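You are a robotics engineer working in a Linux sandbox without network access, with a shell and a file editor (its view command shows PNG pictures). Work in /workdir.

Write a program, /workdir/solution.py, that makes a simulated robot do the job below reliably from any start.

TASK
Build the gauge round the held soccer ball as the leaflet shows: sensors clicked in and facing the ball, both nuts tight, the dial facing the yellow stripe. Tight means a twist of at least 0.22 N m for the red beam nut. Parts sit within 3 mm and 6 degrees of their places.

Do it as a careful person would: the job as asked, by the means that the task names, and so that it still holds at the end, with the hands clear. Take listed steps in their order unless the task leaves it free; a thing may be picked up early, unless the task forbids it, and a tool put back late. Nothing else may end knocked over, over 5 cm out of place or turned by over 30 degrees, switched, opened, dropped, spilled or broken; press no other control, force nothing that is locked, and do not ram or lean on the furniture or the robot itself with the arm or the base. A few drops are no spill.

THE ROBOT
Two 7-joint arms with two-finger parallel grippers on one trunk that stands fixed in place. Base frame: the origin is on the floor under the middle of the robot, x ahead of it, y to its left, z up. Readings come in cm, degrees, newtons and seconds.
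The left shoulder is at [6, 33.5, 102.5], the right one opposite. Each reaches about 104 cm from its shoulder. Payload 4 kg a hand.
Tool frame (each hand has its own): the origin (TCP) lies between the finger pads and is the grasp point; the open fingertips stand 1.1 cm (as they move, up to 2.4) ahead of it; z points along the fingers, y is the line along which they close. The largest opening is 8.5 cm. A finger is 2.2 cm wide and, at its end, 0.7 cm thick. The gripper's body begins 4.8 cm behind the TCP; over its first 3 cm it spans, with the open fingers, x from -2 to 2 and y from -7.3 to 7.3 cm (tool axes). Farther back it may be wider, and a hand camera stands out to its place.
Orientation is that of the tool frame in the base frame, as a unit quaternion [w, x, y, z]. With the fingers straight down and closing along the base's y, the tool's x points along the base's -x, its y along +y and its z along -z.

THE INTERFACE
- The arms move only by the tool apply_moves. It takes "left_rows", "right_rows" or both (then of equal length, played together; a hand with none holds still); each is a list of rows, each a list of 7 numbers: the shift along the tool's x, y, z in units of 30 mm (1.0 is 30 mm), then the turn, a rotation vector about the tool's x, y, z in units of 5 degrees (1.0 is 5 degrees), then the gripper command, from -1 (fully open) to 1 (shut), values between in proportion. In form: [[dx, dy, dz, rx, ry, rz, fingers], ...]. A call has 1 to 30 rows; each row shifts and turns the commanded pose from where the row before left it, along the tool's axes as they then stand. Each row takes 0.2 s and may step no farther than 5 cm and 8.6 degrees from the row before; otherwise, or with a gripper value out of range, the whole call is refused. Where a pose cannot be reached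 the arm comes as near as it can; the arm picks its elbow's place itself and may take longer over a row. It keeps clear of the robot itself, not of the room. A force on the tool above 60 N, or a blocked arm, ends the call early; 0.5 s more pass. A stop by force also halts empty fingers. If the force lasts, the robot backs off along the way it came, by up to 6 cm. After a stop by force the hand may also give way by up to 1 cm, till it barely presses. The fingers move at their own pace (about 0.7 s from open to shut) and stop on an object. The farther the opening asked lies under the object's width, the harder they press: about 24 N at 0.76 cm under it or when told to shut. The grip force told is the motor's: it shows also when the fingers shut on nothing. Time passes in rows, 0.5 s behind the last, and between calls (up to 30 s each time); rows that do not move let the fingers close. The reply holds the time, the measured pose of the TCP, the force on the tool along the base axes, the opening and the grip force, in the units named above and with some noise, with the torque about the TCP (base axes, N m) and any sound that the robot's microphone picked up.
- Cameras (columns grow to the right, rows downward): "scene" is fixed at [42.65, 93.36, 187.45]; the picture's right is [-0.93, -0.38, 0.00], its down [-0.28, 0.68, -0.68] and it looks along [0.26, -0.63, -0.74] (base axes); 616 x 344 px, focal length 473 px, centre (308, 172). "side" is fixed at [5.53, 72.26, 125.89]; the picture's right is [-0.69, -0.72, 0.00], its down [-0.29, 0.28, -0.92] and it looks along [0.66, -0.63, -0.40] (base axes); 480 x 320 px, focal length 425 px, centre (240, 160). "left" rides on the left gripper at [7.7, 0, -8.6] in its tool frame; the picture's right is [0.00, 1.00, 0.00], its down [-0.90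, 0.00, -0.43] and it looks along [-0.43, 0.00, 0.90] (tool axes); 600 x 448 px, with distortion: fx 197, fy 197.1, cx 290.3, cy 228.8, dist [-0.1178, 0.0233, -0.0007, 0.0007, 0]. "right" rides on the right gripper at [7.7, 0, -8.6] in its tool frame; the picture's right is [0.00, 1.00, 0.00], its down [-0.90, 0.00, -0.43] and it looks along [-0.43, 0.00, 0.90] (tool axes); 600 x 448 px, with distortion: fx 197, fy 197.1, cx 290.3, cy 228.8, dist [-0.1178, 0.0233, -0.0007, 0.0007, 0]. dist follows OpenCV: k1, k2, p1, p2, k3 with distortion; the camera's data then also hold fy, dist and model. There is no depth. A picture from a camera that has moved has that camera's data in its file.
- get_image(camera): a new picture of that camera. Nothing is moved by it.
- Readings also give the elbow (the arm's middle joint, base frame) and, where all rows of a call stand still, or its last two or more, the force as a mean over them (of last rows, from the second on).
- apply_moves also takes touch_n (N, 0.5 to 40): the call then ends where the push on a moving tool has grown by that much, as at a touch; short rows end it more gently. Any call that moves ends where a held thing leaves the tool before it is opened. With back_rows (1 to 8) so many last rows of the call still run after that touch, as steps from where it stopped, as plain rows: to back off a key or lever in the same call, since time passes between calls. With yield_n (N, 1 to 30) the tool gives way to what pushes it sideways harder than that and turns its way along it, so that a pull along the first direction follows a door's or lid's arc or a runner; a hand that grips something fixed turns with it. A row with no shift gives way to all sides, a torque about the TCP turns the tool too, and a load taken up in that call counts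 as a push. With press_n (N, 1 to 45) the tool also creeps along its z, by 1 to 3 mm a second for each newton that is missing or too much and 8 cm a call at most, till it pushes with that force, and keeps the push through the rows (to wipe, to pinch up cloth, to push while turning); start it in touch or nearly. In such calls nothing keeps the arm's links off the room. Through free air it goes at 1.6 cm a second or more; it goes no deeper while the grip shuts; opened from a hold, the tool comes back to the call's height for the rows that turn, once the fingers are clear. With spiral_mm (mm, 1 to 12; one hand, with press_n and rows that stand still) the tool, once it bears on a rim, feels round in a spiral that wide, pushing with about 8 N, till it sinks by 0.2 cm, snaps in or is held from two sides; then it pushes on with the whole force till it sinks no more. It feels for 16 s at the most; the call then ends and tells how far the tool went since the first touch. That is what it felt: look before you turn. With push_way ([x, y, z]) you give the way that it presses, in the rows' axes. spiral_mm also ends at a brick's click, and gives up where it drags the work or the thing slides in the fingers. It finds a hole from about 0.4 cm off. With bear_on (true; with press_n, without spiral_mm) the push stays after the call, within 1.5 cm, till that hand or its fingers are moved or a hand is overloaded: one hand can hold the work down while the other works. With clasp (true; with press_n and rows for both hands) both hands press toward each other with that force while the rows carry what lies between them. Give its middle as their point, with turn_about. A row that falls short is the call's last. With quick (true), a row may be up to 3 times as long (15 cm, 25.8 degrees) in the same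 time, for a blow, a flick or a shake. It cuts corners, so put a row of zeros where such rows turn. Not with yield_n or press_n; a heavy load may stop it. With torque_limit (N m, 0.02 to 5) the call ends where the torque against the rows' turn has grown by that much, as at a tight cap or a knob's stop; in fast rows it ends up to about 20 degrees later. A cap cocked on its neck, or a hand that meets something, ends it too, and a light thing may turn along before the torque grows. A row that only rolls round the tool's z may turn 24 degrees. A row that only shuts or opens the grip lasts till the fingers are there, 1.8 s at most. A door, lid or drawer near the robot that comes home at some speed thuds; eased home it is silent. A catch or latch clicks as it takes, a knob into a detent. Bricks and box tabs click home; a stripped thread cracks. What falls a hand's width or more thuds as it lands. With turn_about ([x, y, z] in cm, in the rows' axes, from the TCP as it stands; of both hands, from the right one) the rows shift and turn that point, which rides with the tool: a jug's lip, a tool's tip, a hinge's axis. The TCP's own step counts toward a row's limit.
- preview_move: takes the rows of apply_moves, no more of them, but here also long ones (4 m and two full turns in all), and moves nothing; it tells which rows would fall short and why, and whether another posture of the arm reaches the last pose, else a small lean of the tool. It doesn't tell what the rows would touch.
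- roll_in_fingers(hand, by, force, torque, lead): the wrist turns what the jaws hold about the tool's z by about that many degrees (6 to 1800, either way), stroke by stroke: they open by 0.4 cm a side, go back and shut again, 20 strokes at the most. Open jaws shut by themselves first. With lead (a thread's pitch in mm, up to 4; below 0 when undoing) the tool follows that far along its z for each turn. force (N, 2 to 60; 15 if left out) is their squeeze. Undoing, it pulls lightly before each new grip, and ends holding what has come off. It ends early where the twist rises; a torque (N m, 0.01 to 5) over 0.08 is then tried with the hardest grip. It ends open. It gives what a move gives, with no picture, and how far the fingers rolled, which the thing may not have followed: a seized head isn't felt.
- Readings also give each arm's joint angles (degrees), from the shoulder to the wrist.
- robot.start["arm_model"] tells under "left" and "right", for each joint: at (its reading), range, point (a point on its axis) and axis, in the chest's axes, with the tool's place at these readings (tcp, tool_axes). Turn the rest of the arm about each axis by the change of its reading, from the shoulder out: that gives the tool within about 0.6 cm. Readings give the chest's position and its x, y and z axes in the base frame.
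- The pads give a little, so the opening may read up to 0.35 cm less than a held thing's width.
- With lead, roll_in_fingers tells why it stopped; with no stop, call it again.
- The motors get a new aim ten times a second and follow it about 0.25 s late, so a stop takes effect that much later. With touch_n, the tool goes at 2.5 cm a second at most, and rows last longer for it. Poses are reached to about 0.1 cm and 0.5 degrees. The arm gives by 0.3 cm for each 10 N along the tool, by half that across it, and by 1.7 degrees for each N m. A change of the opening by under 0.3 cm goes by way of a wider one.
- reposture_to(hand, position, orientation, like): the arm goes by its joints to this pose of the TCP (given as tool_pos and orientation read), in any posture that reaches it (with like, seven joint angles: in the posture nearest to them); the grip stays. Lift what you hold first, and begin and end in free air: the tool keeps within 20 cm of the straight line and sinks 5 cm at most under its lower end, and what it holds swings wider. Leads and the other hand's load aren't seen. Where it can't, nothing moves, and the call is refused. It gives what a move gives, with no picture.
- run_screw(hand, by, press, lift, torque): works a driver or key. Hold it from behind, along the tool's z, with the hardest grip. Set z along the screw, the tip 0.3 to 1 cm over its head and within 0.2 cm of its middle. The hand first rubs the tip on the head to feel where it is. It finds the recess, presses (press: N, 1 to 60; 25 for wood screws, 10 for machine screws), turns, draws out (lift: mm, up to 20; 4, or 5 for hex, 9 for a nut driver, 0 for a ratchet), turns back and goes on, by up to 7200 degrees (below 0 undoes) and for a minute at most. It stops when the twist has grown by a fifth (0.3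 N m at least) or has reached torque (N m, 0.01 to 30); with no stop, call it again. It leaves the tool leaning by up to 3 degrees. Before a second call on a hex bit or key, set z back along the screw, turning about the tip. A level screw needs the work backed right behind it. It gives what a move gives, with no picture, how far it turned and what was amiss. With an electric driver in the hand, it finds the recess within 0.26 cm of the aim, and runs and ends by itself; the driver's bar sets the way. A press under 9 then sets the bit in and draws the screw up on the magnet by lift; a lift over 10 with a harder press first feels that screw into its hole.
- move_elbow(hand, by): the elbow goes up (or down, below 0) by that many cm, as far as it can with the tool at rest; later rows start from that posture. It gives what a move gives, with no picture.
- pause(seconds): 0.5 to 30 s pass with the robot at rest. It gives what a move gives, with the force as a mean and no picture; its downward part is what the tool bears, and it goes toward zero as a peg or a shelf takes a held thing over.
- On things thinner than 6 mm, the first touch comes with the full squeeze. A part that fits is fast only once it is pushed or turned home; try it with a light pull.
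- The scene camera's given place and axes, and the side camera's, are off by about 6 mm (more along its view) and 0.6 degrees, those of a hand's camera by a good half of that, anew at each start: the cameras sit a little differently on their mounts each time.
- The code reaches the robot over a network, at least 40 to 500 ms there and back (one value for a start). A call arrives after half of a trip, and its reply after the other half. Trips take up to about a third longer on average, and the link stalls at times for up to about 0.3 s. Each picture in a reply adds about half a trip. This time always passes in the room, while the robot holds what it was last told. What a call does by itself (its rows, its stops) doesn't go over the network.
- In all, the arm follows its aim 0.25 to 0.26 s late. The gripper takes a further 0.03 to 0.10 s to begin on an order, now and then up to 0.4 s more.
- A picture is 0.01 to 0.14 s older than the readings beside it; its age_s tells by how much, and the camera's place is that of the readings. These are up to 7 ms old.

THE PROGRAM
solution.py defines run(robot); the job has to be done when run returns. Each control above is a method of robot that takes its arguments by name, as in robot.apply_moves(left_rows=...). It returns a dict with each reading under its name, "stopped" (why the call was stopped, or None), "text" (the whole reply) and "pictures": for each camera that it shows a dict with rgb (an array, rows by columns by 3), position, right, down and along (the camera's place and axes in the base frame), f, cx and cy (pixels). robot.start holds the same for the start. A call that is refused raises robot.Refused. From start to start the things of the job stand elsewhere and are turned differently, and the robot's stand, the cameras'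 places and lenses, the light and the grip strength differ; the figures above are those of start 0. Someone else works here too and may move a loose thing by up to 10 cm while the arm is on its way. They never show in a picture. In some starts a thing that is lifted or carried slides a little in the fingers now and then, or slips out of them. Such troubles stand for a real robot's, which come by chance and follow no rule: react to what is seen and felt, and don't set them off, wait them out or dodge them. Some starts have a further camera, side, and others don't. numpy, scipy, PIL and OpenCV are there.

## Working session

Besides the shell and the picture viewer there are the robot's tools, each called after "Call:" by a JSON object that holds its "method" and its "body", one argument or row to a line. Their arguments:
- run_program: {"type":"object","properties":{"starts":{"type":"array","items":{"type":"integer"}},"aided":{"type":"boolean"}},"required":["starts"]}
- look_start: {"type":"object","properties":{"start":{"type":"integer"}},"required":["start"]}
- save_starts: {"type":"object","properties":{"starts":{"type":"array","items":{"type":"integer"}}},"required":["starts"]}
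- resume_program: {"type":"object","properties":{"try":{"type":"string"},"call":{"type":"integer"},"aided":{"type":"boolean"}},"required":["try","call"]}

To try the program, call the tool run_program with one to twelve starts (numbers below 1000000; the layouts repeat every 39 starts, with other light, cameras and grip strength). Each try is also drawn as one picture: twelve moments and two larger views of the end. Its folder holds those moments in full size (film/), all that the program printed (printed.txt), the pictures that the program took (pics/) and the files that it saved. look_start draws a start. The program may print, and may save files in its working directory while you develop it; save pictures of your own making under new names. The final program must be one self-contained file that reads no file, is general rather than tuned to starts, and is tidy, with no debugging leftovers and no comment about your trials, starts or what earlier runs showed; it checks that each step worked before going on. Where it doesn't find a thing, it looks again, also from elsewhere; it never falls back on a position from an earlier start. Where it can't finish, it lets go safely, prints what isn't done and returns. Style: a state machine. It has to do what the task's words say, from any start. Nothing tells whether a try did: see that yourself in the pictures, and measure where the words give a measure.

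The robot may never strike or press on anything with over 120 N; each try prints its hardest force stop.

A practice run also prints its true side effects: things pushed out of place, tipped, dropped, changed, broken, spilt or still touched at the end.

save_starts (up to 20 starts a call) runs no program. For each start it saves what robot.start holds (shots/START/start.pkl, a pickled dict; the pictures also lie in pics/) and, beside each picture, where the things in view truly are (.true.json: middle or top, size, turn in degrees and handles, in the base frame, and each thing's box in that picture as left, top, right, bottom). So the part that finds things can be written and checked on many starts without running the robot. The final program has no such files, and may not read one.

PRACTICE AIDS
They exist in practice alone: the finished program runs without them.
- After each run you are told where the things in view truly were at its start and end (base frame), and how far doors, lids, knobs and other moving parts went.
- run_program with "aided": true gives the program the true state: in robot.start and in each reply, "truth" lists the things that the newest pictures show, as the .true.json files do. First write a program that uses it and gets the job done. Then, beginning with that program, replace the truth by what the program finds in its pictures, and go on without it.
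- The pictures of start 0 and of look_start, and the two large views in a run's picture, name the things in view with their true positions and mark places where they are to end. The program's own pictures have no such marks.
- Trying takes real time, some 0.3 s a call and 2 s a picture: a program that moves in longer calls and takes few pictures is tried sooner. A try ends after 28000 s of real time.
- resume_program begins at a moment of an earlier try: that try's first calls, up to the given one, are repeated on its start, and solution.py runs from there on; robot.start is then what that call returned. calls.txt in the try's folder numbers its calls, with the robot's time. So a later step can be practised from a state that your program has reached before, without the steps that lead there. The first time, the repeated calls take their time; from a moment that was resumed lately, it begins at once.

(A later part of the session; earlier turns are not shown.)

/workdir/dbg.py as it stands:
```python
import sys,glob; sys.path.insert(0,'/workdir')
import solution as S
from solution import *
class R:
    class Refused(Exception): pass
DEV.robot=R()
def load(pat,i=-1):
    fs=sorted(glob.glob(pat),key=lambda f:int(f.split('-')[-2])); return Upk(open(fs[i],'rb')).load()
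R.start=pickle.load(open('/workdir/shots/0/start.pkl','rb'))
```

Call:
{"method": "run_program", "body": {
  "starts": [120,121,122,123,124,125,126,127,128,129]
}}

```text
start 120: the program ran to its end; ended at 1356 s after 543 calls; force stops 0; side effects: none; picture: runs/034_start120/film.png
truly, at the start (base frame, cm): profile post middle [74.6, 19.1, 75.5], turned -86.0 degrees; square spacer middle [80.2, -34.3, 77.0], turned -60.0 degrees; sensor carrier middle [67.0, -38.3, 75.3], turned -93.0 degrees; profile post middle [73.1, 24.9, 75.5], turned -90.0 degrees; square spacer middle [87.7, -34.0, 77.0], turned -121.0 degrees; sensor carrier middle [66.3, -49.9, 75.3], turned -90.0 degrees; gauge beam middle [76.9, 32.2, 74.8], turned -4.0 degrees; gauge bush middle [56.3, 3.7, 75.2], turned -108.0 degrees; dial gauge middle [58.1, -48.2, 80.4], turned -84.0 degrees; distance sensor middle [56.8, -36.2, 79.3], turned -84.0 degrees; red beam nut middle [56.2, 11.0, 74.9], turned -111.0 degrees; distance sensor middle [57.4, -41.7, 79.3], turned -84.0 degrees; red beam nut middle [58.3, -28.8, 74.9], turned -90.0 degrees; soccer ball middle [71.8, -9.8, 90.1], turned 150.0 degrees; gauge block middle [57.4, -42.2, 76.1], turned -84.0 degrees
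truly, at the end (base frame, cm): profile post middle [71.8, -27.3, 90.5], turned -90.0 degrees; square spacer middle [71.8, -27.4, 83.2], turned -90.0 degrees; sensor carrier middle [71.8, 5.9, 87.5], turned -91.0 degrees; profile post middle [71.8, 7.7, 90.5], turned -91.0 degrees; square spacer middle [71.8, 7.7, 83.2], turned 180.0 degrees; sensor carrier middle [71.8, -25.5, 87.5], turned 90.0 degrees; gauge beam middle [71.8, -9.8, 103.8], turned -90.0 degrees; gauge bush middle [71.8, -9.8, 104.4], turned -98.0 degrees; dial gauge middle [71.8, -9.8, 107.0], turned -90.0 degrees; distance sensor middle [71.7, 3.3, 89.8], turned -91.0 degrees; red beam nut middle [71.8, 7.7, 105.5], turned -43.0 degrees; distance sensor middle [71.8, -22.9, 89.8], turned 91.0 degrees; red beam nut middle [71.8, -27.3, 105.5], turned -140.0 degrees; gauge block middle [57.4, -42.2, 76.1], turned -84.0 degrees
The gauge is built.

start 121: the program ran to its end; ended at 1609 s after 599 calls; force stops 0; side effects: none; picture: runs/034_start121/film.png
truly, at the start (base frame, cm): profile post middle [73.8, 17.4, 75.5], turned -85.0 degrees; square spacer middle [82.7, -32.0, 77.0], turned -57.0 degrees; sensor carrier middle [66.2, -38.6, 75.3], turned -84.0 degrees; profile post middle [74.2, 25.7, 75.5], turned -89.0 degrees; square spacer middle [81.0, -47.6, 77.0], turned -97.0 degrees; sensor carrier middle [64.3, -54.9, 75.3], turned -110.0 degrees; gauge beam middle [76.2, 32.3, 74.8], turned 5.0 degrees; gauge bush middle [58.5, -9.9, 75.2], turned -122.0 degrees; dial gauge middle [55.6, -53.8, 80.4], turned -90.0 degrees; distance sensor middle [55.5, -41.7, 79.3], turned -90.0 degrees; red beam nut middle [58.1, 10.2, 74.9], turned -97.0 degrees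; distance sensor middle [55.5, -47.2, 79.3], turned -90.0 degrees; red beam nut middle [57.2, -33.8, 74.9], turned -77.0 degrees; soccer ball middle [71.8, -9.8, 90.1], turned 150.0 degrees
truly, at the end (base frame, cm): profile post middle [71.8, -27.3, 90.5], turned -90.0 degrees; square spacer middle [71.8, 7.7, 83.2], turned -90.0 degrees; sensor carrier middle [71.8, 5.9, 87.5], turned -90.0 degrees; profile post middle [71.8, 7.7, 90.5], turned -90.0 degrees; square spacer middle [71.8, -27.3, 83.2], turned -90.0 degrees; sensor carrier middle [71.8, -25.5, 87.5], turned 90.0 degrees; gauge beam middle [71.8, -9.8, 103.8], turned -90.0 degrees; gauge bush middle [71.9, -9.8, 104.4], turned -115.0 degrees; dial gauge middle [71.9, -9.8, 107.0], turned -90.0 degrees; distance sensor middle [71.8, -22.9, 89.8], turned 90.0 degrees; red beam nut middle [71.8, 7.6, 105.5], turned -30.0 degrees; distance sensor middle [71.8, 3.3, 89.8], turned -91.0 degrees; red beam nut middle [71.8, -27.3, 105.5], turned -124.0 degrees; gauge block middle [55.5, -47.8, 76.1], turned -90.0 degrees
beam: stopped in row 15 (left hand): the held thing left the tool; the commanded pose is now the measured one
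The gauge is built.

start 122: the program ran to its end; ended at 1414 s after 640 calls; force stops 0; side effects: none; picture: runs/034_start122/film.png
truly, at the start (base frame, cm): profile post middle [70.9, 19.6, 75.5], turned -87.0 degrees; square spacer middle [78.0, -39.2, 77.0], turned -73.0 degrees; sensor carrier middle [67.4, -38.1, 75.3], turned -101.0 degrees; profile post middle [73.1, 24.9, 75.5], turned -90.0 degrees; square spacer middle [74.0, -45.5, 77.0], turned -82.0 degrees; sensor carrier middle [75.2, -55.4, 75.3], turned -64.0 degrees; gauge beam middle [72.5, 29.8, 74.8], turned 0.0 degrees; gauge bush middle [61.6, 1.7, 75.2], turned -93.0 degrees; dial gauge middle [59.6, -52.4, 80.4], turned -90.0 degrees; distance sensor middle [59.5, -40.3, 79.3], turned -90.0 degrees; red beam nut middle [58.7, 12.0, 74.9], turned -75.0 degrees; distance sensor middle [59.5, -45.8, 79.3], turned -90.0 degrees; red beam nut middle [60.6, -31.2, 74.9], turned -81.0 degrees; soccer ball middle [71.8, -9.8, 90.1], turned 150.0 degrees
truly, at the end (base frame, cm): profile post middle [71.9, -27.2, 90.5], turned -90.0 degrees; square spacer middle [71.8, -27.3, 83.2], turned -90.0 degrees; sensor carrier middle [71.9, 5.8, 87.5], turned -90.0 degrees; profile post middle [71.9, 7.6, 90.5], turned 90.0 degrees; square spacer middle [71.9, 7.7, 83.2], turned -90.0 degrees; sensor carrier middle [71.9, -25.4, 87.5], turned 90.0 degrees; gauge beam middle [75.4, -10.1, 101.6], turned -101.0 degrees; gauge bush middle [61.6, 1.7, 75.2], turned -93.0 degrees; dial gauge middle [59.6, -52.4, 80.4], turned -90.0 degrees; distance sensor middle [71.9, -22.8, 89.8], turned 91.0 degrees; red beam nut middle [58.7, 12.0, 74.9], turned -75.0 degrees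; distance sensor middle [71.9, 3.2, 89.8], turned -90.0 degrees; red beam nut middle [60.6, -31.2, 74.9], turned -81.0 degrees; gauge block middle [59.5, -46.3, 76.1], turned -90.0 degrees
right post: stopped in row 10 (left hand): the held thing left the tool; the commanded pose is now the measured one
left post: stopped in row 10 (left hand): the held thing left the tool; the commanded pose is now the measured one
left post: it does not go into its place
beam: it does not go into its place
beam: it does not go into its place
beam: it does not go into its place
beam: stopped in row 7 (left hand): the held thing left the tool; the commanded pose is now the measured one
beam: there is no way to take it to its place
beam: there is no way to take it to its place
beam: there is no way to take it to its place
beam: there is no way to take it to its place
beam: the part is not to be seen
Not done: beam, right nut, left nut, bush, dial

start 123: the program ran to its end; ended at 1265 s after 558 calls; force stops 0; side effects: none; picture: runs/034_start123/film.png
truly, at the start (base frame, cm): profile post middle [80.9, 16.7, 75.5], turned -88.0 degrees; square spacer middle [78.0, -37.9, 77.0], turned -105.0 degrees; sensor carrier middle [67.9, -40.2, 75.3], turned -87.0 degrees; profile post middle [69.5, 24.4, 75.5], turned -85.0 degrees; square spacer middle [75.1, -45.4, 77.0], turned -64.0 degrees; sensor carrier middle [66.8, -55.0, 75.3], turned -85.0 degrees; gauge beam middle [77.2, 31.3, 74.8], turned 1.0 degrees; gauge bush middle [55.1, -10.8, 75.2], turned -130.0 degrees; dial gauge middle [56.7, -53.6, 80.4], turned -97.0 degrees; distance sensor middle [58.1, -41.6, 79.3], turned -97.0 degrees; red beam nut middle [60.7, 13.5, 74.9], turned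 -82.0 degrees; distance sensor middle [57.5, -47.1, 79.3], turned -97.0 degrees; red beam nut middle [57.3, -30.9, 74.9], turned -75.0 degrees; soccer ball middle [71.8, -9.8, 90.1], turned 150.0 degrees; gauge block middle [57.4, -47.6, 76.1], turned -97.0 degrees
truly, at the end (base frame, cm): profile post middle [71.8, 7.6, 90.5], turned -90.0 degrees; square spacer middle [71.8, 7.7, 83.2], turned 180.0 degrees; sensor carrier middle [71.8, 5.9, 87.5], turned -90.0 degrees; profile post middle [71.8, -27.3, 90.5], turned -90.0 degrees; square spacer middle [71.8, -27.3, 83.2], turned -90.0 degrees; sensor carrier middle [71.8, -25.5, 87.5], turned 90.0 degrees; gauge beam middle [71.8, -9.8, 103.8], turned -90.0 degrees; gauge bush middle [71.8, -9.8, 104.4], turned -118.0 degrees; dial gauge middle [71.8, -9.9, 107.0], turned -90.0 degrees; distance sensor middle [71.8, -22.9, 89.8], turned 91.0 degrees; red beam nut middle [71.8, 7.6, 105.5], turned -5.0 degrees; distance sensor middle [71.8, 3.3, 89.8], turned -92.0 degrees; red beam nut middle [71.8, -27.3, 105.5], turned -140.0 degrees; gauge block middle [57.4, -47.6, 76.1], turned -97.0 degrees
The gauge is built.

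start 124: the program ran to its end; ended at 1834 s after 699 calls; force stops 0; side effects: none; picture: runs/034_start124/film.png
truly, at the start (base frame, cm): profile post middle [76.5, 16.0, 75.5], turned -98.0 degrees; square spacer middle [78.2, -37.6, 77.0], turned -116.0 degrees; sensor carrier middle [66.2, -37.8, 75.3], turned -110.0 degrees; profile post middle [77.6, 25.5, 75.5], turned -92.0 degrees; square spacer middle [81.4, -46.5, 77.0], turned -60.0 degrees; sensor carrier middle [66.4, -54.8, 75.3], turned -92.0 degrees; gauge beam middle [77.4, 36.4, 74.8], turned -4.0 degrees; gauge bush middle [59.2, -2.4, 75.2], turned -58.0 degrees; dial gauge middle [57.2, -52.0, 80.4], turned -92.0 degrees; distance sensor middle [57.7, -39.9, 79.3], turned -92.0 degrees; red beam nut middle [56.0, 12.1, 74.9], turned -86.0 degrees; distance sensor middle [57.4, -45.4, 79.3], turned -92.0 degrees; red beam nut middle [58.3, -30.5, 74.9], turned -104.0 degrees; soccer ball middle [71.8, -9.8, 90.1], turned 150.0 degrees; gauge block middle [57.4, -45.9, 76.1], turned -92.0 degrees
truly, at the end (base frame, cm): profile post middle [71.8, -27.3, 90.5], turned -90.0 degrees; square spacer middle [71.8, -27.3, 83.2], turned 180.0 degrees; sensor carrier middle [71.7, 5.9, 87.5], turned -90.0 degrees; profile post middle [71.8, 7.7, 90.5], turned -90.0 degrees; square spacer middle [71.8, 7.7, 83.2], turned 180.0 degrees; sensor carrier middle [71.8, -25.5, 87.5], turned 90.0 degrees; gauge beam middle [71.8, -9.7, 103.8], turned -90.0 degrees; gauge bush middle [71.8, -9.8, 104.4], turned -51.0 degrees; dial gauge middle [71.8, -9.8, 107.0], turned -90.0 degrees; distance sensor middle [71.8, -22.9, 89.8], turned 92.0 degrees; red beam nut middle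 [71.8, 7.7, 105.5], turned -123.0 degrees; distance sensor middle [71.7, 3.3, 89.8], turned -92.0 degrees; red beam nut middle [71.8, -27.3, 105.5], turned -123.0 degrees; gauge block middle [57.4, -45.9, 76.1], turned -92.0 degrees
right spacer: stopped in row 4 (right hand): the held thing left the tool; the commanded pose is now the measured one
left nut: stopped in row 16 (left hand): the held thing left the tool; the commanded pose is now the measured one
The gauge is built.

start 125: the program ran to its end; ended at 1458 s after 581 calls; force stops 0; side effects: none; picture: runs/034_start125/film.png
truly, at the start (base frame, cm): profile post middle [70.3, 17.5, 75.5], turned -93.0 degrees; square spacer middle [79.5, -36.4, 77.0], turned -124.0 degrees; sensor carrier middle [67.3, -38.1, 75.3], turned -86.0 degrees; profile post middle [68.0, 24.6, 75.5], turned -85.0 degrees; square spacer middle [82.7, -47.0, 77.0], turned -121.0 degrees; sensor carrier middle [68.6, -54.6, 75.3], turned -125.0 degrees; gauge beam middle [74.3, 33.4, 74.8], turned -8.0 degrees; gauge bush middle [62.2, -0.2, 75.2], turned -107.0 degrees; dial gauge middle [56.2, -48.7, 80.4], turned -100.0 degrees; distance sensor middle [58.3, -36.8, 79.3], turned -100.0 degrees; red beam nut middle [61.7, 10.0, 74.9], turned -85.0 degrees; distance sensor middle [57.3, -42.2, 79.3], turned -100.0 degrees; red beam nut middle [58.3, -28.8, 74.9], turned -90.0 degrees; soccer ball middle [71.8, -9.8, 90.1], turned 150.0 degrees; gauge block middle [57.2, -42.7, 76.1], turned -100.0 degrees
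truly, at the end (base frame, cm): profile post middle [71.8, -27.3, 90.5], turned -91.0 degrees; square spacer middle [71.8, 7.7, 83.2], turned 180.0 degrees; sensor carrier middle [71.8, 5.8, 87.5], turned -90.0 degrees; profile post middle [71.8, 7.6, 90.5], turned -90.0 degrees; square spacer middle [71.8, -27.4, 83.2], turned -90.0 degrees; sensor carrier middle [71.8, -25.5, 87.5], turned 89.0 degrees; gauge beam middle [71.9, -9.8, 103.8], turned -90.0 degrees; gauge bush middle [71.9, -9.8, 104.4], turned -106.0 degrees; dial gauge middle [71.9, -9.8, 107.0], turned -90.0 degrees; distance sensor middle [71.8, -22.9, 89.8], turned 91.0 degrees; red beam nut middle [71.8, 7.6, 105.5], turned -102.0 degrees; distance sensor middle [71.8, 3.3, 89.8], turned -92.0 degrees; red beam nut middle [71.8, -27.3, 105.5], turned -155.0 degrees; gauge block middle [57.2, -42.7, 76.1], turned -100.0 degrees
right sensor: the hand met something over the place
The gauge is built.

start 126: the program ran to its end; ended at 1191 s after 518 calls; force stops 0; side effects: none; picture: runs/034_start126/film.png
truly, at the start (base frame, cm): profile post middle [78.7, 17.4, 75.5], turned -89.0 degrees; square spacer middle [86.0, -35.6, 77.0], turned -118.0 degrees; sensor carrier middle [65.8, -38.1, 75.3], turned -86.0 degrees; profile post middle [69.4, 24.2, 75.5], turned -86.0 degrees; square spacer middle [75.9, -43.1, 77.0], turned -56.0 degrees; sensor carrier middle [69.2, -55.8, 75.3], turned -86.0 degrees; gauge beam middle [75.0, 35.1, 74.8], turned -9.0 degrees; gauge bush middle [59.6, 0.6, 75.2], turned -86.0 degrees; dial gauge middle [56.4, -49.9, 80.4], turned -99.0 degrees; distance sensor middle [58.2, -38.0, 79.3], turned -99.0 degrees; red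 beam nut middle [55.0, 10.3, 74.9], turned -73.0 degrees; distance sensor middle [57.4, -43.4, 79.3], turned -99.0 degrees; red beam nut middle [55.5, -30.4, 74.9], turned -94.0 degrees; soccer ball middle [71.8, -9.8, 90.1], turned 150.0 degrees
truly, at the end (base frame, cm): profile post middle [71.8, -27.3, 90.5], turned -90.0 degrees; square spacer middle [71.8, 7.7, 83.2], turned 0.0 degrees; sensor carrier middle [71.8, 5.9, 87.5], turned -90.0 degrees; profile post middle [71.8, 7.7, 90.5], turned -90.0 degrees; square spacer middle [71.8, -27.4, 83.2], turned -90.0 degrees; sensor carrier middle [71.8, -25.5, 87.5], turned 90.0 degrees; gauge beam middle [75.5, 31.5, 75.5], turned -78.0 degrees; gauge bush middle [59.6, 0.6, 75.2], turned -86.0 degrees; dial gauge middle [56.4, -49.9, 80.4], turned -99.0 degrees; distance sensor middle [71.8, -23.0, 89.8], turned 92.0 degrees; red beam nut middle [55.0, 10.3, 74.9], turned -73.0 degrees; distance sensor middle [71.8, 3.3, 89.8], turned -92.0 degrees; red beam nut middle [55.5, -30.4, 74.9], turned -94.0 degrees; gauge block middle [57.3, -43.9, 76.1], turned -99.0 degrees
right spacer: it does not go into its place
right spacer: it is not to be seen where it was left
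left spacer: stopped in row 5 (right hand): the held thing left the tool; the commanded pose is now the measured one
beam: stopped in row 23 (left hand): the held thing left the tool; the commanded pose is now the measured one
beam: stopped in row 26 (left hand): the held thing left the tool; the commanded pose is now the measured one
beam: there is no way to take it to its place
beam: there is no way to take it to its place
beam: there is no way to take it to its place
beam: there is no way to take it to its place
beam: there is no way to take it to its place
beam: there is no way to take it to its place
beam: there is no way to take it to its place
Not done: beam, right nut, left nut, bush, dial

start 127: the program ran to its end; ended at 1536 s after 642 calls; force stops 0; side effects: none; picture: runs/034_start127/film.png
truly, at the start (base frame, cm): profile post middle [76.6, 17.9, 75.5], turned -84.0 degrees; square spacer middle [80.7, -36.6, 77.0], turned -100.0 degrees; sensor carrier middle [66.2, -39.0, 75.3], turned -63.0 degrees; profile post middle [76.7, 25.4, 75.5], turned -90.0 degrees; square spacer middle [82.9, -44.1, 77.0], turned -94.0 degrees; sensor carrier middle [74.6, -55.6, 75.3], turned -71.0 degrees; gauge beam middle [76.3, 36.3, 74.8], turned 14.0 degrees; gauge bush middle [57.5, -4.2, 75.2], turned -64.0 degrees; dial gauge middle [57.4, -54.9, 80.4], turned -84.0 degrees; distance sensor middle [56.0, -42.9, 79.3], turned -84.0 degrees; red beam nut middle [59.7, 11.1, 74.9], turned -117.0 degrees; distance sensor middle [56.6, -48.3, 79.3], turned -84.0 degrees; red beam nut middle [55.6, -30.3, 74.9], turned -84.0 degrees; soccer ball middle [71.8, -9.8, 90.1], turned 150.0 degrees; gauge block middle [56.7, -48.8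, 76.1], turned -84.0 degrees
truly, at the end (base frame, cm): profile post middle [71.8, -27.3, 90.5], turned -91.0 degrees; square spacer middle [71.8, 7.7, 83.2], turned -90.0 degrees; sensor carrier middle [71.8, -25.5, 87.5], turned 89.0 degrees; profile post middle [71.8, 7.6, 90.5], turned -90.0 degrees; square spacer middle [71.8, -27.3, 83.2], turned -90.0 degrees; sensor carrier middle [71.8, 5.8, 87.5], turned -90.0 degrees; gauge beam middle [71.8, -9.8, 103.8], turned -90.0 degrees; gauge bush middle [71.8, -9.8, 104.4], turned -58.0 degrees; dial gauge middle [71.7, -9.8, 107.0], turned -91.0 degrees; distance sensor middle [71.8, -22.9, 89.8], turned 90.0 degrees; red beam nut middle [71.8, 7.6, 105.5], turned -42.0 degrees; distance sensor middle [71.8, 3.3, 89.8], turned -93.0 degrees; red beam nut middle [71.8, -27.3, 105.5], turned -177.0 degrees; gauge block middle [56.7, -48.8, 76.1], turned -84.0 degrees
The gauge is built.

start 128: the program ran to its end; ended at 1327 s after 555 calls; force stops 0; side effects: none; picture: runs/034_start128/film.png
truly, at the start (base frame, cm): profile post middle [76.0, 15.6, 75.5], turned -91.0 degrees; square spacer middle [83.0, -40.6, 77.0], turned -78.0 degrees; sensor carrier middle [67.2, -38.4, 75.3], turned -84.0 degrees; profile post middle [70.8, 23.4, 75.5], turned -93.0 degrees; square spacer middle [75.4, -37.3, 77.0], turned -72.0 degrees; sensor carrier middle [67.8, -53.3, 75.3], turned -81.0 degrees; gauge beam middle [72.5, 34.5, 74.8], turned 2.0 degrees; gauge bush middle [62.2, -0.8, 75.2], turned -76.0 degrees; dial gauge middle [57.3, -53.7, 80.4], turned -92.0 degrees; distance sensor middle [57.6, -41.6, 79.3], turned -92.0 degrees; red beam nut middle [57.0, 11.0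, 74.9], turned -107.0 degrees; distance sensor middle [57.5, -47.1, 79.3], turned -92.0 degrees; red beam nut middle [57.0, -30.4, 74.9], turned -74.0 degrees; soccer ball middle [71.8, -9.8, 90.1], turned 150.0 degrees
truly, at the end (base frame, cm): profile post middle [71.8, 7.7, 90.5], turned -91.0 degrees; square spacer middle [71.8, 7.7, 83.2], turned -90.0 degrees; sensor carrier middle [71.8, 5.9, 87.5], turned -91.0 degrees; profile post middle [71.8, -27.3, 90.5], turned -91.0 degrees; square spacer middle [71.8, -27.3, 83.2], turned -90.0 degrees; sensor carrier middle [71.8, -25.5, 87.5], turned 89.0 degrees; gauge beam middle [71.8, -9.8, 103.8], turned -90.0 degrees; gauge bush middle [71.8, -9.8, 104.4], turned -75.0 degrees; dial gauge middle [71.8, -9.8, 107.0], turned -90.0 degrees; distance sensor middle [71.8, -22.9, 89.8], turned 91.0 degrees; red beam nut middle [71.8, 7.6, 105.5], turned 176.0 degrees; distance sensor middle [71.7, 3.3, 89.8], turned -92.0 degrees; red beam nut middle [71.8, -27.3, 105.5], turned -115.0 degrees; gauge block middle [57.5, -47.6, 76.1], turned -92.0 degrees
The gauge is built.

start 129: the program ran to its end; ended at 1379 s after 559 calls; force stops 0; side effects: none; picture: runs/034_start129/film.png
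truly, at the start (base frame, cm): profile post middle [73.8, 19.2, 75.5], turned -92.0 degrees; square spacer middle [83.2, -38.5, 77.0], turned -65.0 degrees; sensor carrier middle [68.0, -38.3, 75.3], turned -86.0 degrees; profile post middle [79.8, 27.2, 75.5], turned -98.0 degrees; square spacer middle [75.1, -43.3, 77.0], turned -96.0 degrees; sensor carrier middle [73.6, -54.0, 75.3], turned -90.0 degrees; gauge beam middle [77.4, 35.3, 74.8], turned -2.0 degrees; gauge bush middle [55.2, 4.3, 75.2], turned -85.0 degrees; dial gauge middle [58.0, -51.0, 80.4], turned -88.0 degrees; distance sensor middle [57.6, -38.9, 79.3], turned -88.0 degrees; red beam nut middle [61.9, 10.4, 74.9], turned -107.0 degrees; distance sensor middle [57.8, -44.4, 79.3], turned -88.0 degrees; red beam nut middle [58.9, -30.6, 74.9], turned -80.0 degrees; soccer ball middle [71.8, -9.8, 90.1], turned 150.0 degrees
truly, at the end (base frame, cm): profile post middle [71.8, -27.3, 90.5], turned -90.0 degrees; square spacer middle [71.8, 7.7, 83.2], turned -90.0 degrees; sensor carrier middle [71.8, 5.9, 87.5], turned -91.0 degrees; profile post middle [71.8, 7.7, 90.5], turned -91.0 degrees; square spacer middle [71.8, -27.3, 83.2], turned -90.0 degrees; sensor carrier middle [71.8, -25.5, 87.5], turned 90.0 degrees; gauge beam middle [71.7, -9.8, 103.8], turned -90.0 degrees; gauge bush middle [71.7, -9.7, 104.4], turned -58.0 degrees; dial gauge middle [71.7, -9.7, 107.0], turned -90.0 degrees; distance sensor middle [71.8, -22.9, 89.8], turned 92.0 degrees; red beam nut middle [71.8, 7.7, 105.5], turned -132.0 degrees; distance sensor middle [71.7, 3.3, 89.8], turned -93.0 degrees; red beam nut middle [71.8, -27.3, 105.5], turned -117.0 degrees; gauge block middle [57.8, -44.9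, 76.1], turned -89.0 degrees
right carrier: stopped in row 10 (right hand): the held thing left the tool; the commanded pose is now the measured one
The gauge is built.
```

```bash
cd /workdir; cat pv.py; cat rp.py; ls runs/034_start122 runs/034_start122/pics | head -120; tail -150 runs/034_start122/calls.txt | cut -c1-150 | head -20
```

```text
# pv.py out run cols width n...   (negative n: last n)
import sys,glob,cv2,os,json,numpy as np,tools
out,run,cols,w=sys.argv[1:5]; fs={int(os.path.basename(f).split('_')[0]):f for f in glob.glob(f'runs/{run}/pics/*.png')}
ns=[]
for a in sys.argv[5:]:
    if ':' in a: x,y=map(int,a.split(':')); ns+=[n for n in sorted(fs) if x<=n<=y]
    elif int(a)<0: ns+=sorted(fs)[int(a):]
    else: ns.append(int(a))
w=int(w); ims=[cv2.resize(cv2.imread(fs[n])[...,::-1],(w,w*448//600),interpolation=cv2.INTER_AREA) for n in ns]
ims=[(255*(i/255)**0.75).astype(np.uint8) for i in ims]
tools.sheet(ims,int(cols),out,labels=['%d %s %s'%(n,fs[n][-9:-4].strip('_')[0],np.round(json.load(open(fs[n][:-3]+'json'))['position']).astype(int)) for n in ns])
from dbg import *
import json,os
def tool_of(o,h):
    q=o[h+'_orientation']; T=np.eye(4); T[:3,:3]=Rotation.from_quat([*q[1:],q[0]]).as_matrix(); T[:3,3]=o[h+'_tool_pos']; return T
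class Replay:
    def __init__(s,run):
        s.run=run; n=int(run.split('start')[1]); st=pickle.load(open(f'/workdir/shots/{n}/start.pkl','rb'))
        s.lens={h:Lens(st['pictures'][h],tool_of(st,h)) for h in('right','left')}
        s.files={int(os.path.basename(f).split('_')[0]):f for f in glob.glob(f'/workdir/runs/{run}/pics/*.png') if not os.path.basename(f).startswith('000')}
        s.ns=sorted(s.files)
    def view(s,n,opening=8.54):
        f=s.files[n]; p=json.load(open(f[:-3]+'json')); p['rgb']=cv2.imread(f)[...,::-1].copy()
        return View(p,s.lens[f[:-4].split('_')[-1]],opening)
    def survey(s):
        vs=[s.view(n) for n in s.ns[:11]]
        s.lens['right'].wood=wood_tint(vs[:2]); s.lens['left'].wood=wood_tint(vs[2:3])
        s.bench=Bench([t.kind for t in leaflet_steps()])
        s.bench.base=calibrate(vs,find_stripe(vs[:3])); s.views=vs
        return vs
    def quick(s):
        f=f'/tmp/{s.run}.pkl'
        if not os.path.exists(f):
            s.survey(); pickle.dump((s.lens['left'].mount,s.lens['right'].mount,s.lens['left'].wood,s.lens['right'].wood,s.bench.base),open(f,'wb'))
        s.bench=Bench([t.kind for t in leaflet_steps()])
        s.lens['left'].mount,s.lens['right'].mount,s.lens['left'].wood,s.lens['right'].wood,s.bench.base=pickle.load(open(f,'rb'))
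        s.views=[s.view(n) for n in s.ns[:11]]
        return s.views
runs/034_start122:
calls.txt
film
film.png
pics
printed.txt
solution.py

runs/034_start122/pics:
000_left.json
000_left.png
000_right.json
000_right.png
000_scene.json
000_scene.png
000_side.json
000_side.png
004_right.json
004_right.png
007_right.json
007_right.png
011_left.json
011_left.png
016_right.json
016_right.png
024_right.json
024_right.png
030_right.json
030_right.png
033_right.json
033_right.png
037_right.json
037_right.png
040_left.json
040_left.png
044_left.json
044_left.png
047_left.json
047_left.png
051_left.json
051_left.png
054_left.json
054_left.png
061_left.json
061_left.png
063_left.json
063_left.png
071_left.json
071_left.png
074_left.json
074_left.png
079_left.json
079_left.png
082_left.json
082_left.png
088_left.json
088_left.png
090_left.json
090_left.png
093_left.json
093_left.png
116_left.json
116_left.png
126_left.json
126_left.png
129_left.json
129_left.png
135_left.json
135_left.png
138_left.json
138_left.png
143_left.json
143_left.png
145_left.json
145_left.png
152_left.json
152_left.png
195_left.json
195_left.png
205_left.json
205_left.png
219_left.json
219_left.png
232_right.json
232_right.png
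234_right.json
234_right.png
238_right.json
238_right.png
248_right.json
248_right.png
253_right.json
253_right.png
255_right.json
255_right.png
260_right.json
260_right.png
286_right.json
286_right.png
292_right.json
292_right.png
294_right.json
294_right.png
299_right.json
299_right.png
305_right.json
305_right.png
316_right.json
316_right.png
318_right.json
318_right.png
323_right.json
323_right.png
331_right.json
331_right.png
336_right.json
336_right.png
339_right.json
339_right.png
344_right.json
491 1047.0 s apply_moves
492 1049.2 s apply_moves
493 1050.3 s apply_moves
494 1051.4 s apply_moves
495 1053.4 s apply_moves
496 1054.5 s apply_moves
497 1055.6 s apply_moves
498 1057.8 s apply_moves
499 1059.0 s apply_moves
500 1060.1 s apply_moves
501 1062.2 s apply_moves
502 1063.3 s apply_moves
503 1064.4 s apply_moves
504 1066.5 s apply_moves
505 1067.6 s apply_moves
506 1068.9 s apply_moves
507 1071.0 s apply_moves
508 1072.1 s apply_moves
509 1073.2 s apply_moves
510 1075.5 s apply_moves
```

View /workdir/runs/034_start122/film.png

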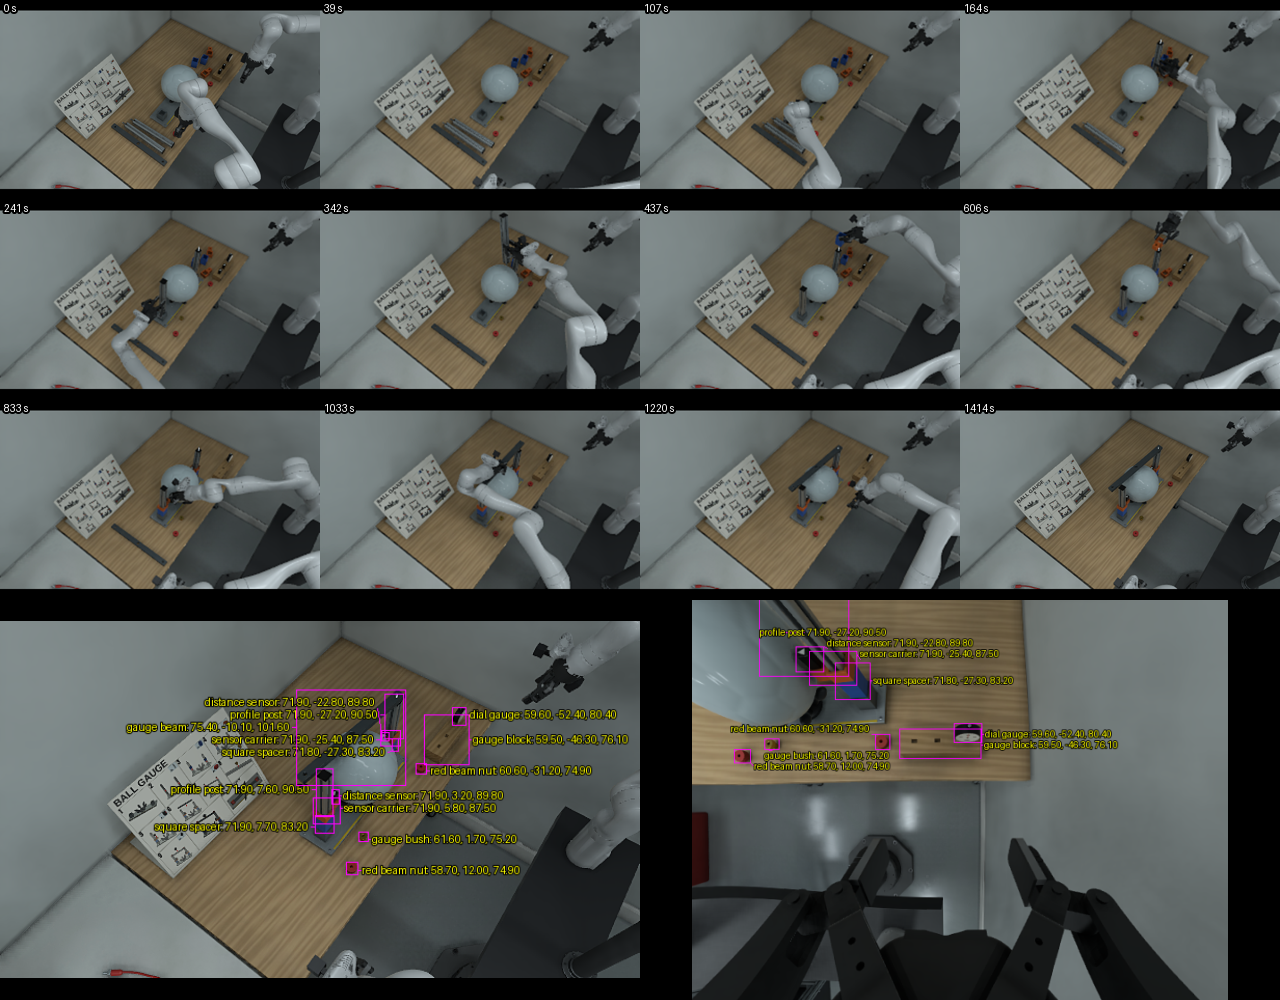

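View /workdir/runs/034_start126/film.png

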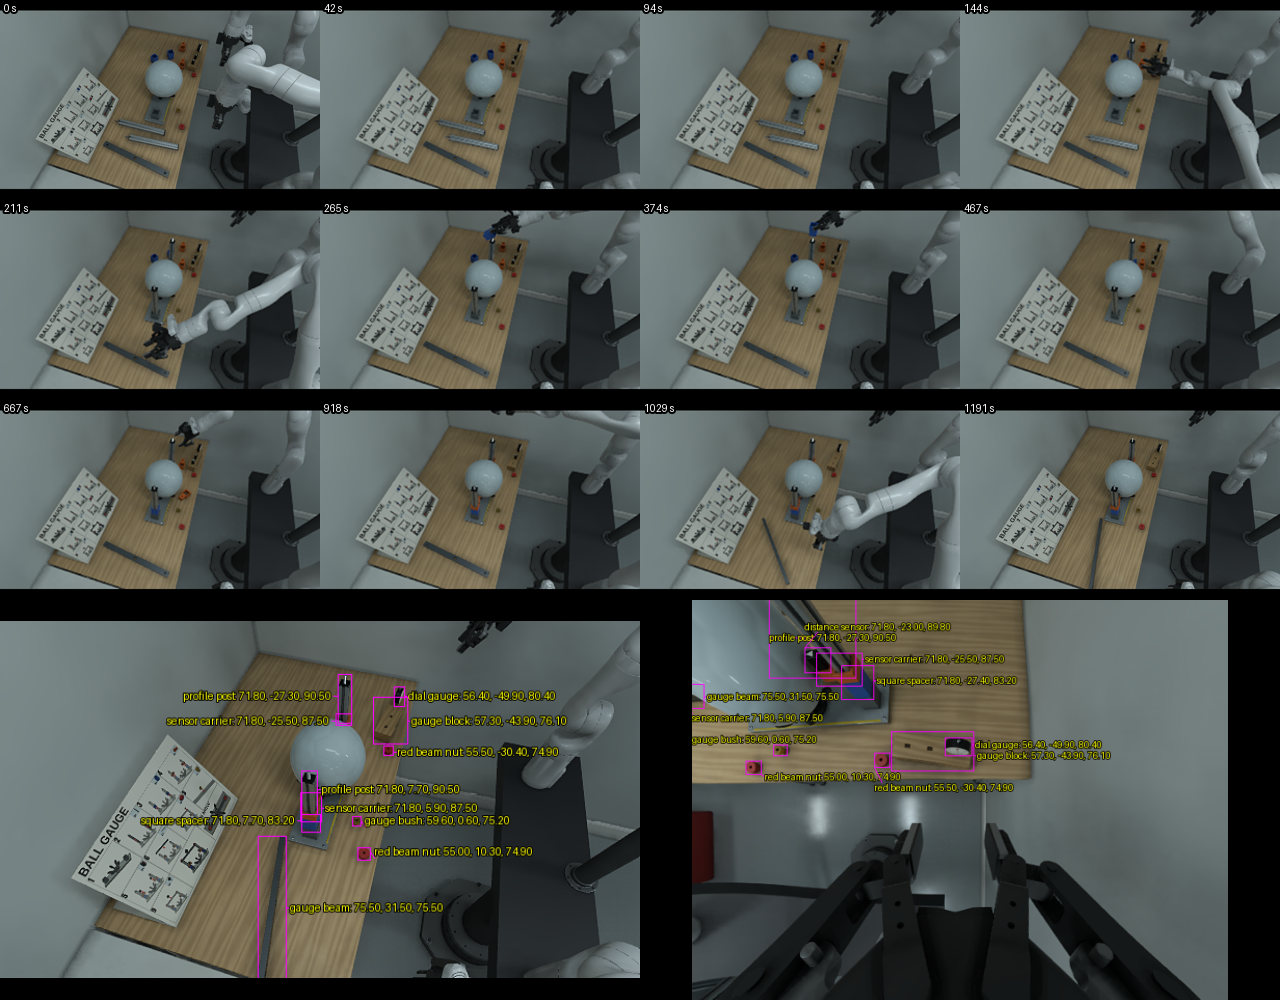

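Call:
{"method": "save_starts", "body": {
  "starts": [120,121,122,123,124,125,126,127,128,129]
}}

```text
shots/120: start.pkl, pics/000_scene.true.json, pics/000_right.true.json, pics/000_left.true.json, pics/000_side.true.json
shots/121: start.pkl, pics/000_scene.true.json, pics/000_right.true.json, pics/000_left.true.json, pics/000_side.true.json
shots/122: start.pkl, pics/000_scene.true.json, pics/000_right.true.json, pics/000_left.true.json, pics/000_side.true.json
shots/123: start.pkl, pics/000_scene.true.json, pics/000_right.true.json, pics/000_left.true.json, pics/000_side.true.json
shots/124: start.pkl, pics/000_scene.true.json, pics/000_right.true.json, pics/000_left.true.json, pics/000_side.true.json
shots/125: start.pkl, pics/000_scene.true.json, pics/000_right.true.json, pics/000_left.true.json, pics/000_side.true.json
shots/126: start.pkl, pics/000_scene.true.json, pics/000_right.true.json, pics/000_left.true.json, pics/000_side.true.json
shots/127: start.pkl, pics/000_scene.true.json, pics/000_right.true.json, pics/000_left.true.json, pics/000_side.true.json
shots/128: start.pkl, pics/000_scene.true.json, pics/000_right.true.json, pics/000_left.true.json, pics/000_side.true.json
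shots/129: start.pkl, pics/000_scene.true.json, pics/000_right.true.json, pics/000_left.true.json, pics/000_side.true.json
```

```bash
cd /workdir && python3 pv.py o.png 034_start122 4 400 126:219 && cat src/b_parts.py
```

```text
# --------------------------------------------------------------------------- the gripper

WIDEST = 8.54
PAD_LENGTH = 3.75
HAND_CAMERA = np.array([[7.7, 0, -8.6]])


def fingertip(opening):
    """How far the fingertips stand ahead of the TCP."""
    return -3.3 + math.sqrt(5.75 ** 2 - (opening / 2 - 0.57) ** 2)


def finger_joints(opening):
    """In the tool's y-z plane: the pad's hinge, the knuckle and the end of the driving link."""
    hinge = np.array([opening / 2 + 0.75, fingertip(opening) - 4.45])
    swing = math.radians(40) - math.asin((opening / 2 - 0.57) / 5.75)
    crank = np.array([3.06 + 3.4 * math.cos(swing - 0.2), -8.35 + 3.4 * math.sin(swing - 0.2)])
    return hinge, hinge + [1.8, -0.65], crank


def gripper_boxes(opening):
    """What of its own gripper a hand camera can have in its way, in tool axes."""
    half, tip = opening / 2, fingertip(opening)
    hinge, knuckle, crank = finger_joints(opening)
    finger = [box(-1.1, 1.1, half, half + 0.7, tip - PAD_LENGTH, tip),
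              box(-0.7, 0.7, half + 0.7, half + 1.4, tip - PAD_LENGTH, tip - 0.7),
              box(-1.45, 1.45, half + 0.1, half + 3.1, tip - 5.4, tip - 3.8),
              bar((1.32, -7.75), hinge, 1.4, 3.9), bar(crank, knuckle, 1.4, 3.5)]
    return finger + placed(turn(z=180), finger) + [box(-1.9, 1.9, -3.2, 3.2, -10, -5.1)]


@functools.lru_cache(64)
def gripper_balls(opening):
    """The gripper, its camera and the wrist as balls (x, y, z, radius) in tool axes."""
    half, tip = opening / 2, fingertip(opening)
    hinge, knuckle, crank = finger_joints(opening)
    balls = [(x, half + 0.35, tip - s, 0.35) for x in (-0.8, 0, 0.8) for s in (0.3, 1.2, 2.2, 3.3)]
    balls += [(x, half + 0.9, tip - s, 0.45) for x in (-0.25, 0.25) for s in (1.1, 2.0, 3.0)]
    balls += [(x, *at, 0.62) for x in (-0.85, 0, 0.85) for at in (hinge, (hinge + knuckle) / 2, knuckle)]
    for share in (0.25, 0.5, 0.75, 1.0):
        balls += [(x, *(knuckle + (crank - knuckle) * share), 0.7) for x in (-1.2, 0, 1.2)]
    for share in (0.25, 0.5, 0.75):
        balls += [(x, *(hinge + (np.array([1.32, -7.75]) - hinge) * share), 0.65) for x in (-1.35, 1.35)]
    balls += [(x, -y, z, r) for x, y, z, r in balls]
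    balls += [(0, y, z, 2.0) for y, z in ((-1.2, -7.0), (1.2, -7.0), (-2.4, -8.8), (2.4, -8.8))]
    balls += [(x, y, -11.6, 1.8) for x, y in circle(2.3, sides=8)]
    balls += [(0, 0, -z, 4.4) for z in (14.5, 17, 19.5, 22)] + [(0, 0, -z, 5.4) for z in (25, 28)]
    balls += [(-4.7, y, z, 1.8) for y in (-0.8, 0.8) for z in (-9.3, -11.4)]
    balls += [(8.2, 0, -10.1, 2.4), (6.2, 0, -11.2, 1.2), (4.6, 0, -12.0, 1.2)]
    balls += [(x, y, -15.5, 2.1) for x in (5.0, 7.2) for y in (-4.3, -2.1, 0, 2.1, 4.3)]
    return np.array(balls)


def pad_edges():
    """The edges of the wide-open pads that a hand camera sees, in tool axes."""
    shape, side, rubber, back = Shape(0.25), 0.965, 0.29, 0.825
    for sign in (1, -1):
        for ends in ([(-0.65, 0, 0), (0.65, 0, 0)], [(-side, 0, -0.4), (-side, 0, -3)], [(side, 0.1, 0), (side, 0.75, 0)],
                     [(side, back, -0.2), (side, back, -3.2)], [(side, rubber, -0.3), (side, rubber, -3.2)]):
            shape.edge(*(np.array(ends) + [0, 4.215, 0.86]) * [1, sign, 1], UP, UP, Shape.OUTLINE, np.eye(4))
    return shape


# --------------------------------------------------------------------------- the gauge's parts
# Each part's own z points up when it is built in; its origin is where it bears on its seat.

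POST_REACH = 17.5       # from the ball's middle to either post
PLATE_THICKNESS = 1.2
SOCKET_HEIGHT = 5.0
POST_LENGTH = 27.8
STUD_LENGTH = 2.8
SPACER_HEIGHT = 6.0
CARRIER_HEIGHT = 2.6
SENSOR_REACH = 4.3      # from a post's axis to its sensor's peg
SENSOR_HEIGHT = 3.2
PEG_LENGTH = 1.0
BEAM_THICKNESS = 1.6
NUT_HEIGHT = 1.8
COLLAR_HEIGHT = 0.4     # under the nut's head
COLLAR_RADIUS = 0.9
FLANGE_HEIGHT = 1.0
BUSH_SHANK = 1.4
DIAL_STEM = 3.6         # how much of the dial's stem is in the block
DIAL_MIDDLE = 4.3       # from there up to the middle of the face
DIAL_RODS = [(-2.8, 0.2), (-1.7, 0.4), (-1, 0.4), (-0.3, 0.4), (0.5, 0.6), (7.6, 0.32), (7.95, 0.32)]    # height, radius
BALL_RADIUS = 11.0
BALL_HEIGHT = 14.9      # its middle over the plate
BLOCK_HEIGHT = 4.2      # the wooden block that the sensors and the dial come in
DIAL_HOLE = 6.1         # from the block's middle


def base_shape():
    """Origin on the plate's top under the ball, y along it, the stripe on the side of -x."""
    shape = Shape(0.5).prism(rectangle(-6, 6, -22, 22), -PLATE_THICKNESS, 0)
    shape.outline(rectangle(-5.8, -5.2, -20, 20), 0)
    shape.drop((shape.points[:, 0] < -5.7) & (shape.points[:, 2] == 0))
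    shape.spacing = 0.25
    for y in (-POST_REACH, POST_REACH):
        shape.prism(square(2.27, 0, y), 0, SOCKET_HEIGHT)
    return shape.bulk(circle(4.5), 0, 3).bulk(circle(10), 3, 8)


def block_shape():
    return Shape().bulk(rectangle(-9.5, 9.5, -3, 3), -BLOCK_HEIGHT, 0)


def leaflet_shape():
    """Origin on the bench under the middle of its lower edge; it leans back toward +x."""
    sheet = shift(z=0.55) @ turn(y=30)
    return Shape(0.5).prism(rectangle(0, 0.3, -21, 21), 0, 30, sheet).bulk(rectangle(0.5, 3, -21, 21), 1, 32, sheet)


def post_shape():
    shape = Shape(0.4).prism(square(1.45), 0, POST_LENGTH)
    shape.tell([(0, 0, z) for z in (0.6, 1.4, POST_LENGTH - 0.8, POST_LENGTH + 1.5, POST_LENGTH + 2.2)],
               [(0, 0, -1.6), (0, 0, -2.2)] + [(x, y, POST_LENGTH + 2) for x, y in square(1.1)])
    shape.spacing = 0.2
    return shape.prism(circle(0.4, sides=12), POST_LENGTH, POST_LENGTH + STUD_LENGTH)


def spacer_shape():
    shape = Shape().prism(square(1.97), 0, SPACER_HEIGHT)
    return shape.outline(square(1.56), SPACER_HEIGHT).outline(square(1.56), 0, -1)


def carrier_shape():
    shape = Shape().prism(square(2.18), 0, CARRIER_HEIGHT).prism(rectangle(2.1, 5.78, -1.4, 1.4), 0, CARRIER_HEIGHT)
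    shape.outline(square(1.56), CARRIER_HEIGHT).outline(square(1.56), 0, -1)
    return shape.outline(rectangle(SENSOR_REACH - 0.65, SENSOR_REACH + 0.65, -0.45, 0.45), CARRIER_HEIGHT)


def sensor_shape():
    """The window and the arrow's point are on the side of +x."""
    shape = Shape(0.15).prism(rectangle(-1.13, 1.15, -0.83, 0.83), 0, SENSOR_HEIGHT)
    shape.outline(np.array([[-0.42, -0.63], [1.15, 0], [-0.42, 0.63]]), SENSOR_HEIGHT + 0.05)
    return shape.bulk(rectangle(-0.6, 0.6, -0.4, 0.4), -PEG_LENGTH, 0)


def beam_shape():
    shape = Shape(0.4).prism(rectangle(-19.48, 19.48, -1.47, 1.47), 0, BEAM_THICKNESS)
    for x, radius in ((-POST_REACH, 0.58), (0, 0.88), (POST_REACH, 0.58)):
        shape.outline(circle(radius, x, sides=16), BEAM_THICKNESS)
    return shape.tell([(x, y, 0.8) for x in (-18.8, 18.8) for y in (-0.9, 0.9)],
                      [(x, y, 0.8) for x in (-20.8, 20.8) for y in (-0.9, 0.9)])


def nut_shape():
    shape = Shape().prism(circle(1.67), COLLAR_HEIGHT, NUT_HEIGHT).prism(circle(COLLAR_RADIUS, sides=16), 0, COLLAR_HEIGHT)
    return shape.outline(circle(0.43, sides=12), NUT_HEIGHT).outline(circle(0.43, sides=12), 0, -1)


def bush_shape():
    shape = Shape().prism(circle(1.27), 0, FLANGE_HEIGHT).prism(circle(0.75), -BUSH_SHANK, 0)
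    return shape.outline(circle(0.47, sides=12), FLANGE_HEIGHT).outline(circle(0.45, sides=12), -BUSH_SHANK, -1)


def dial_shape():
    """The face is on the side of -x."""
    case = shift(z=DIAL_MIDDLE) @ turn(y=-90)
    shape = Shape().prism(circle(2.75, sides=48), -0.98, 0.98, case)
    shape.kinds[np.isclose(shape.points[:, 0], -0.98)] = Shape.ROUND      # the front rim shows only from the side
    shape.outline(circle(2.53, sides=48), 1.03, frame=case)
    shape.bulk(circle(0.6), 0, 1.5).bulk(circle(0.4), -DIAL_STEM, 0)
    knob = circle(0.32, sides=12)
    return shape.bulk(knob, DIAL_MIDDLE + 2.8, DIAL_MIDDLE + 3.85).outline(knob, DIAL_MIDDLE + 3.85)


PADS, BASE, BLOCK = pad_edges(), base_shape(), block_shape()
```

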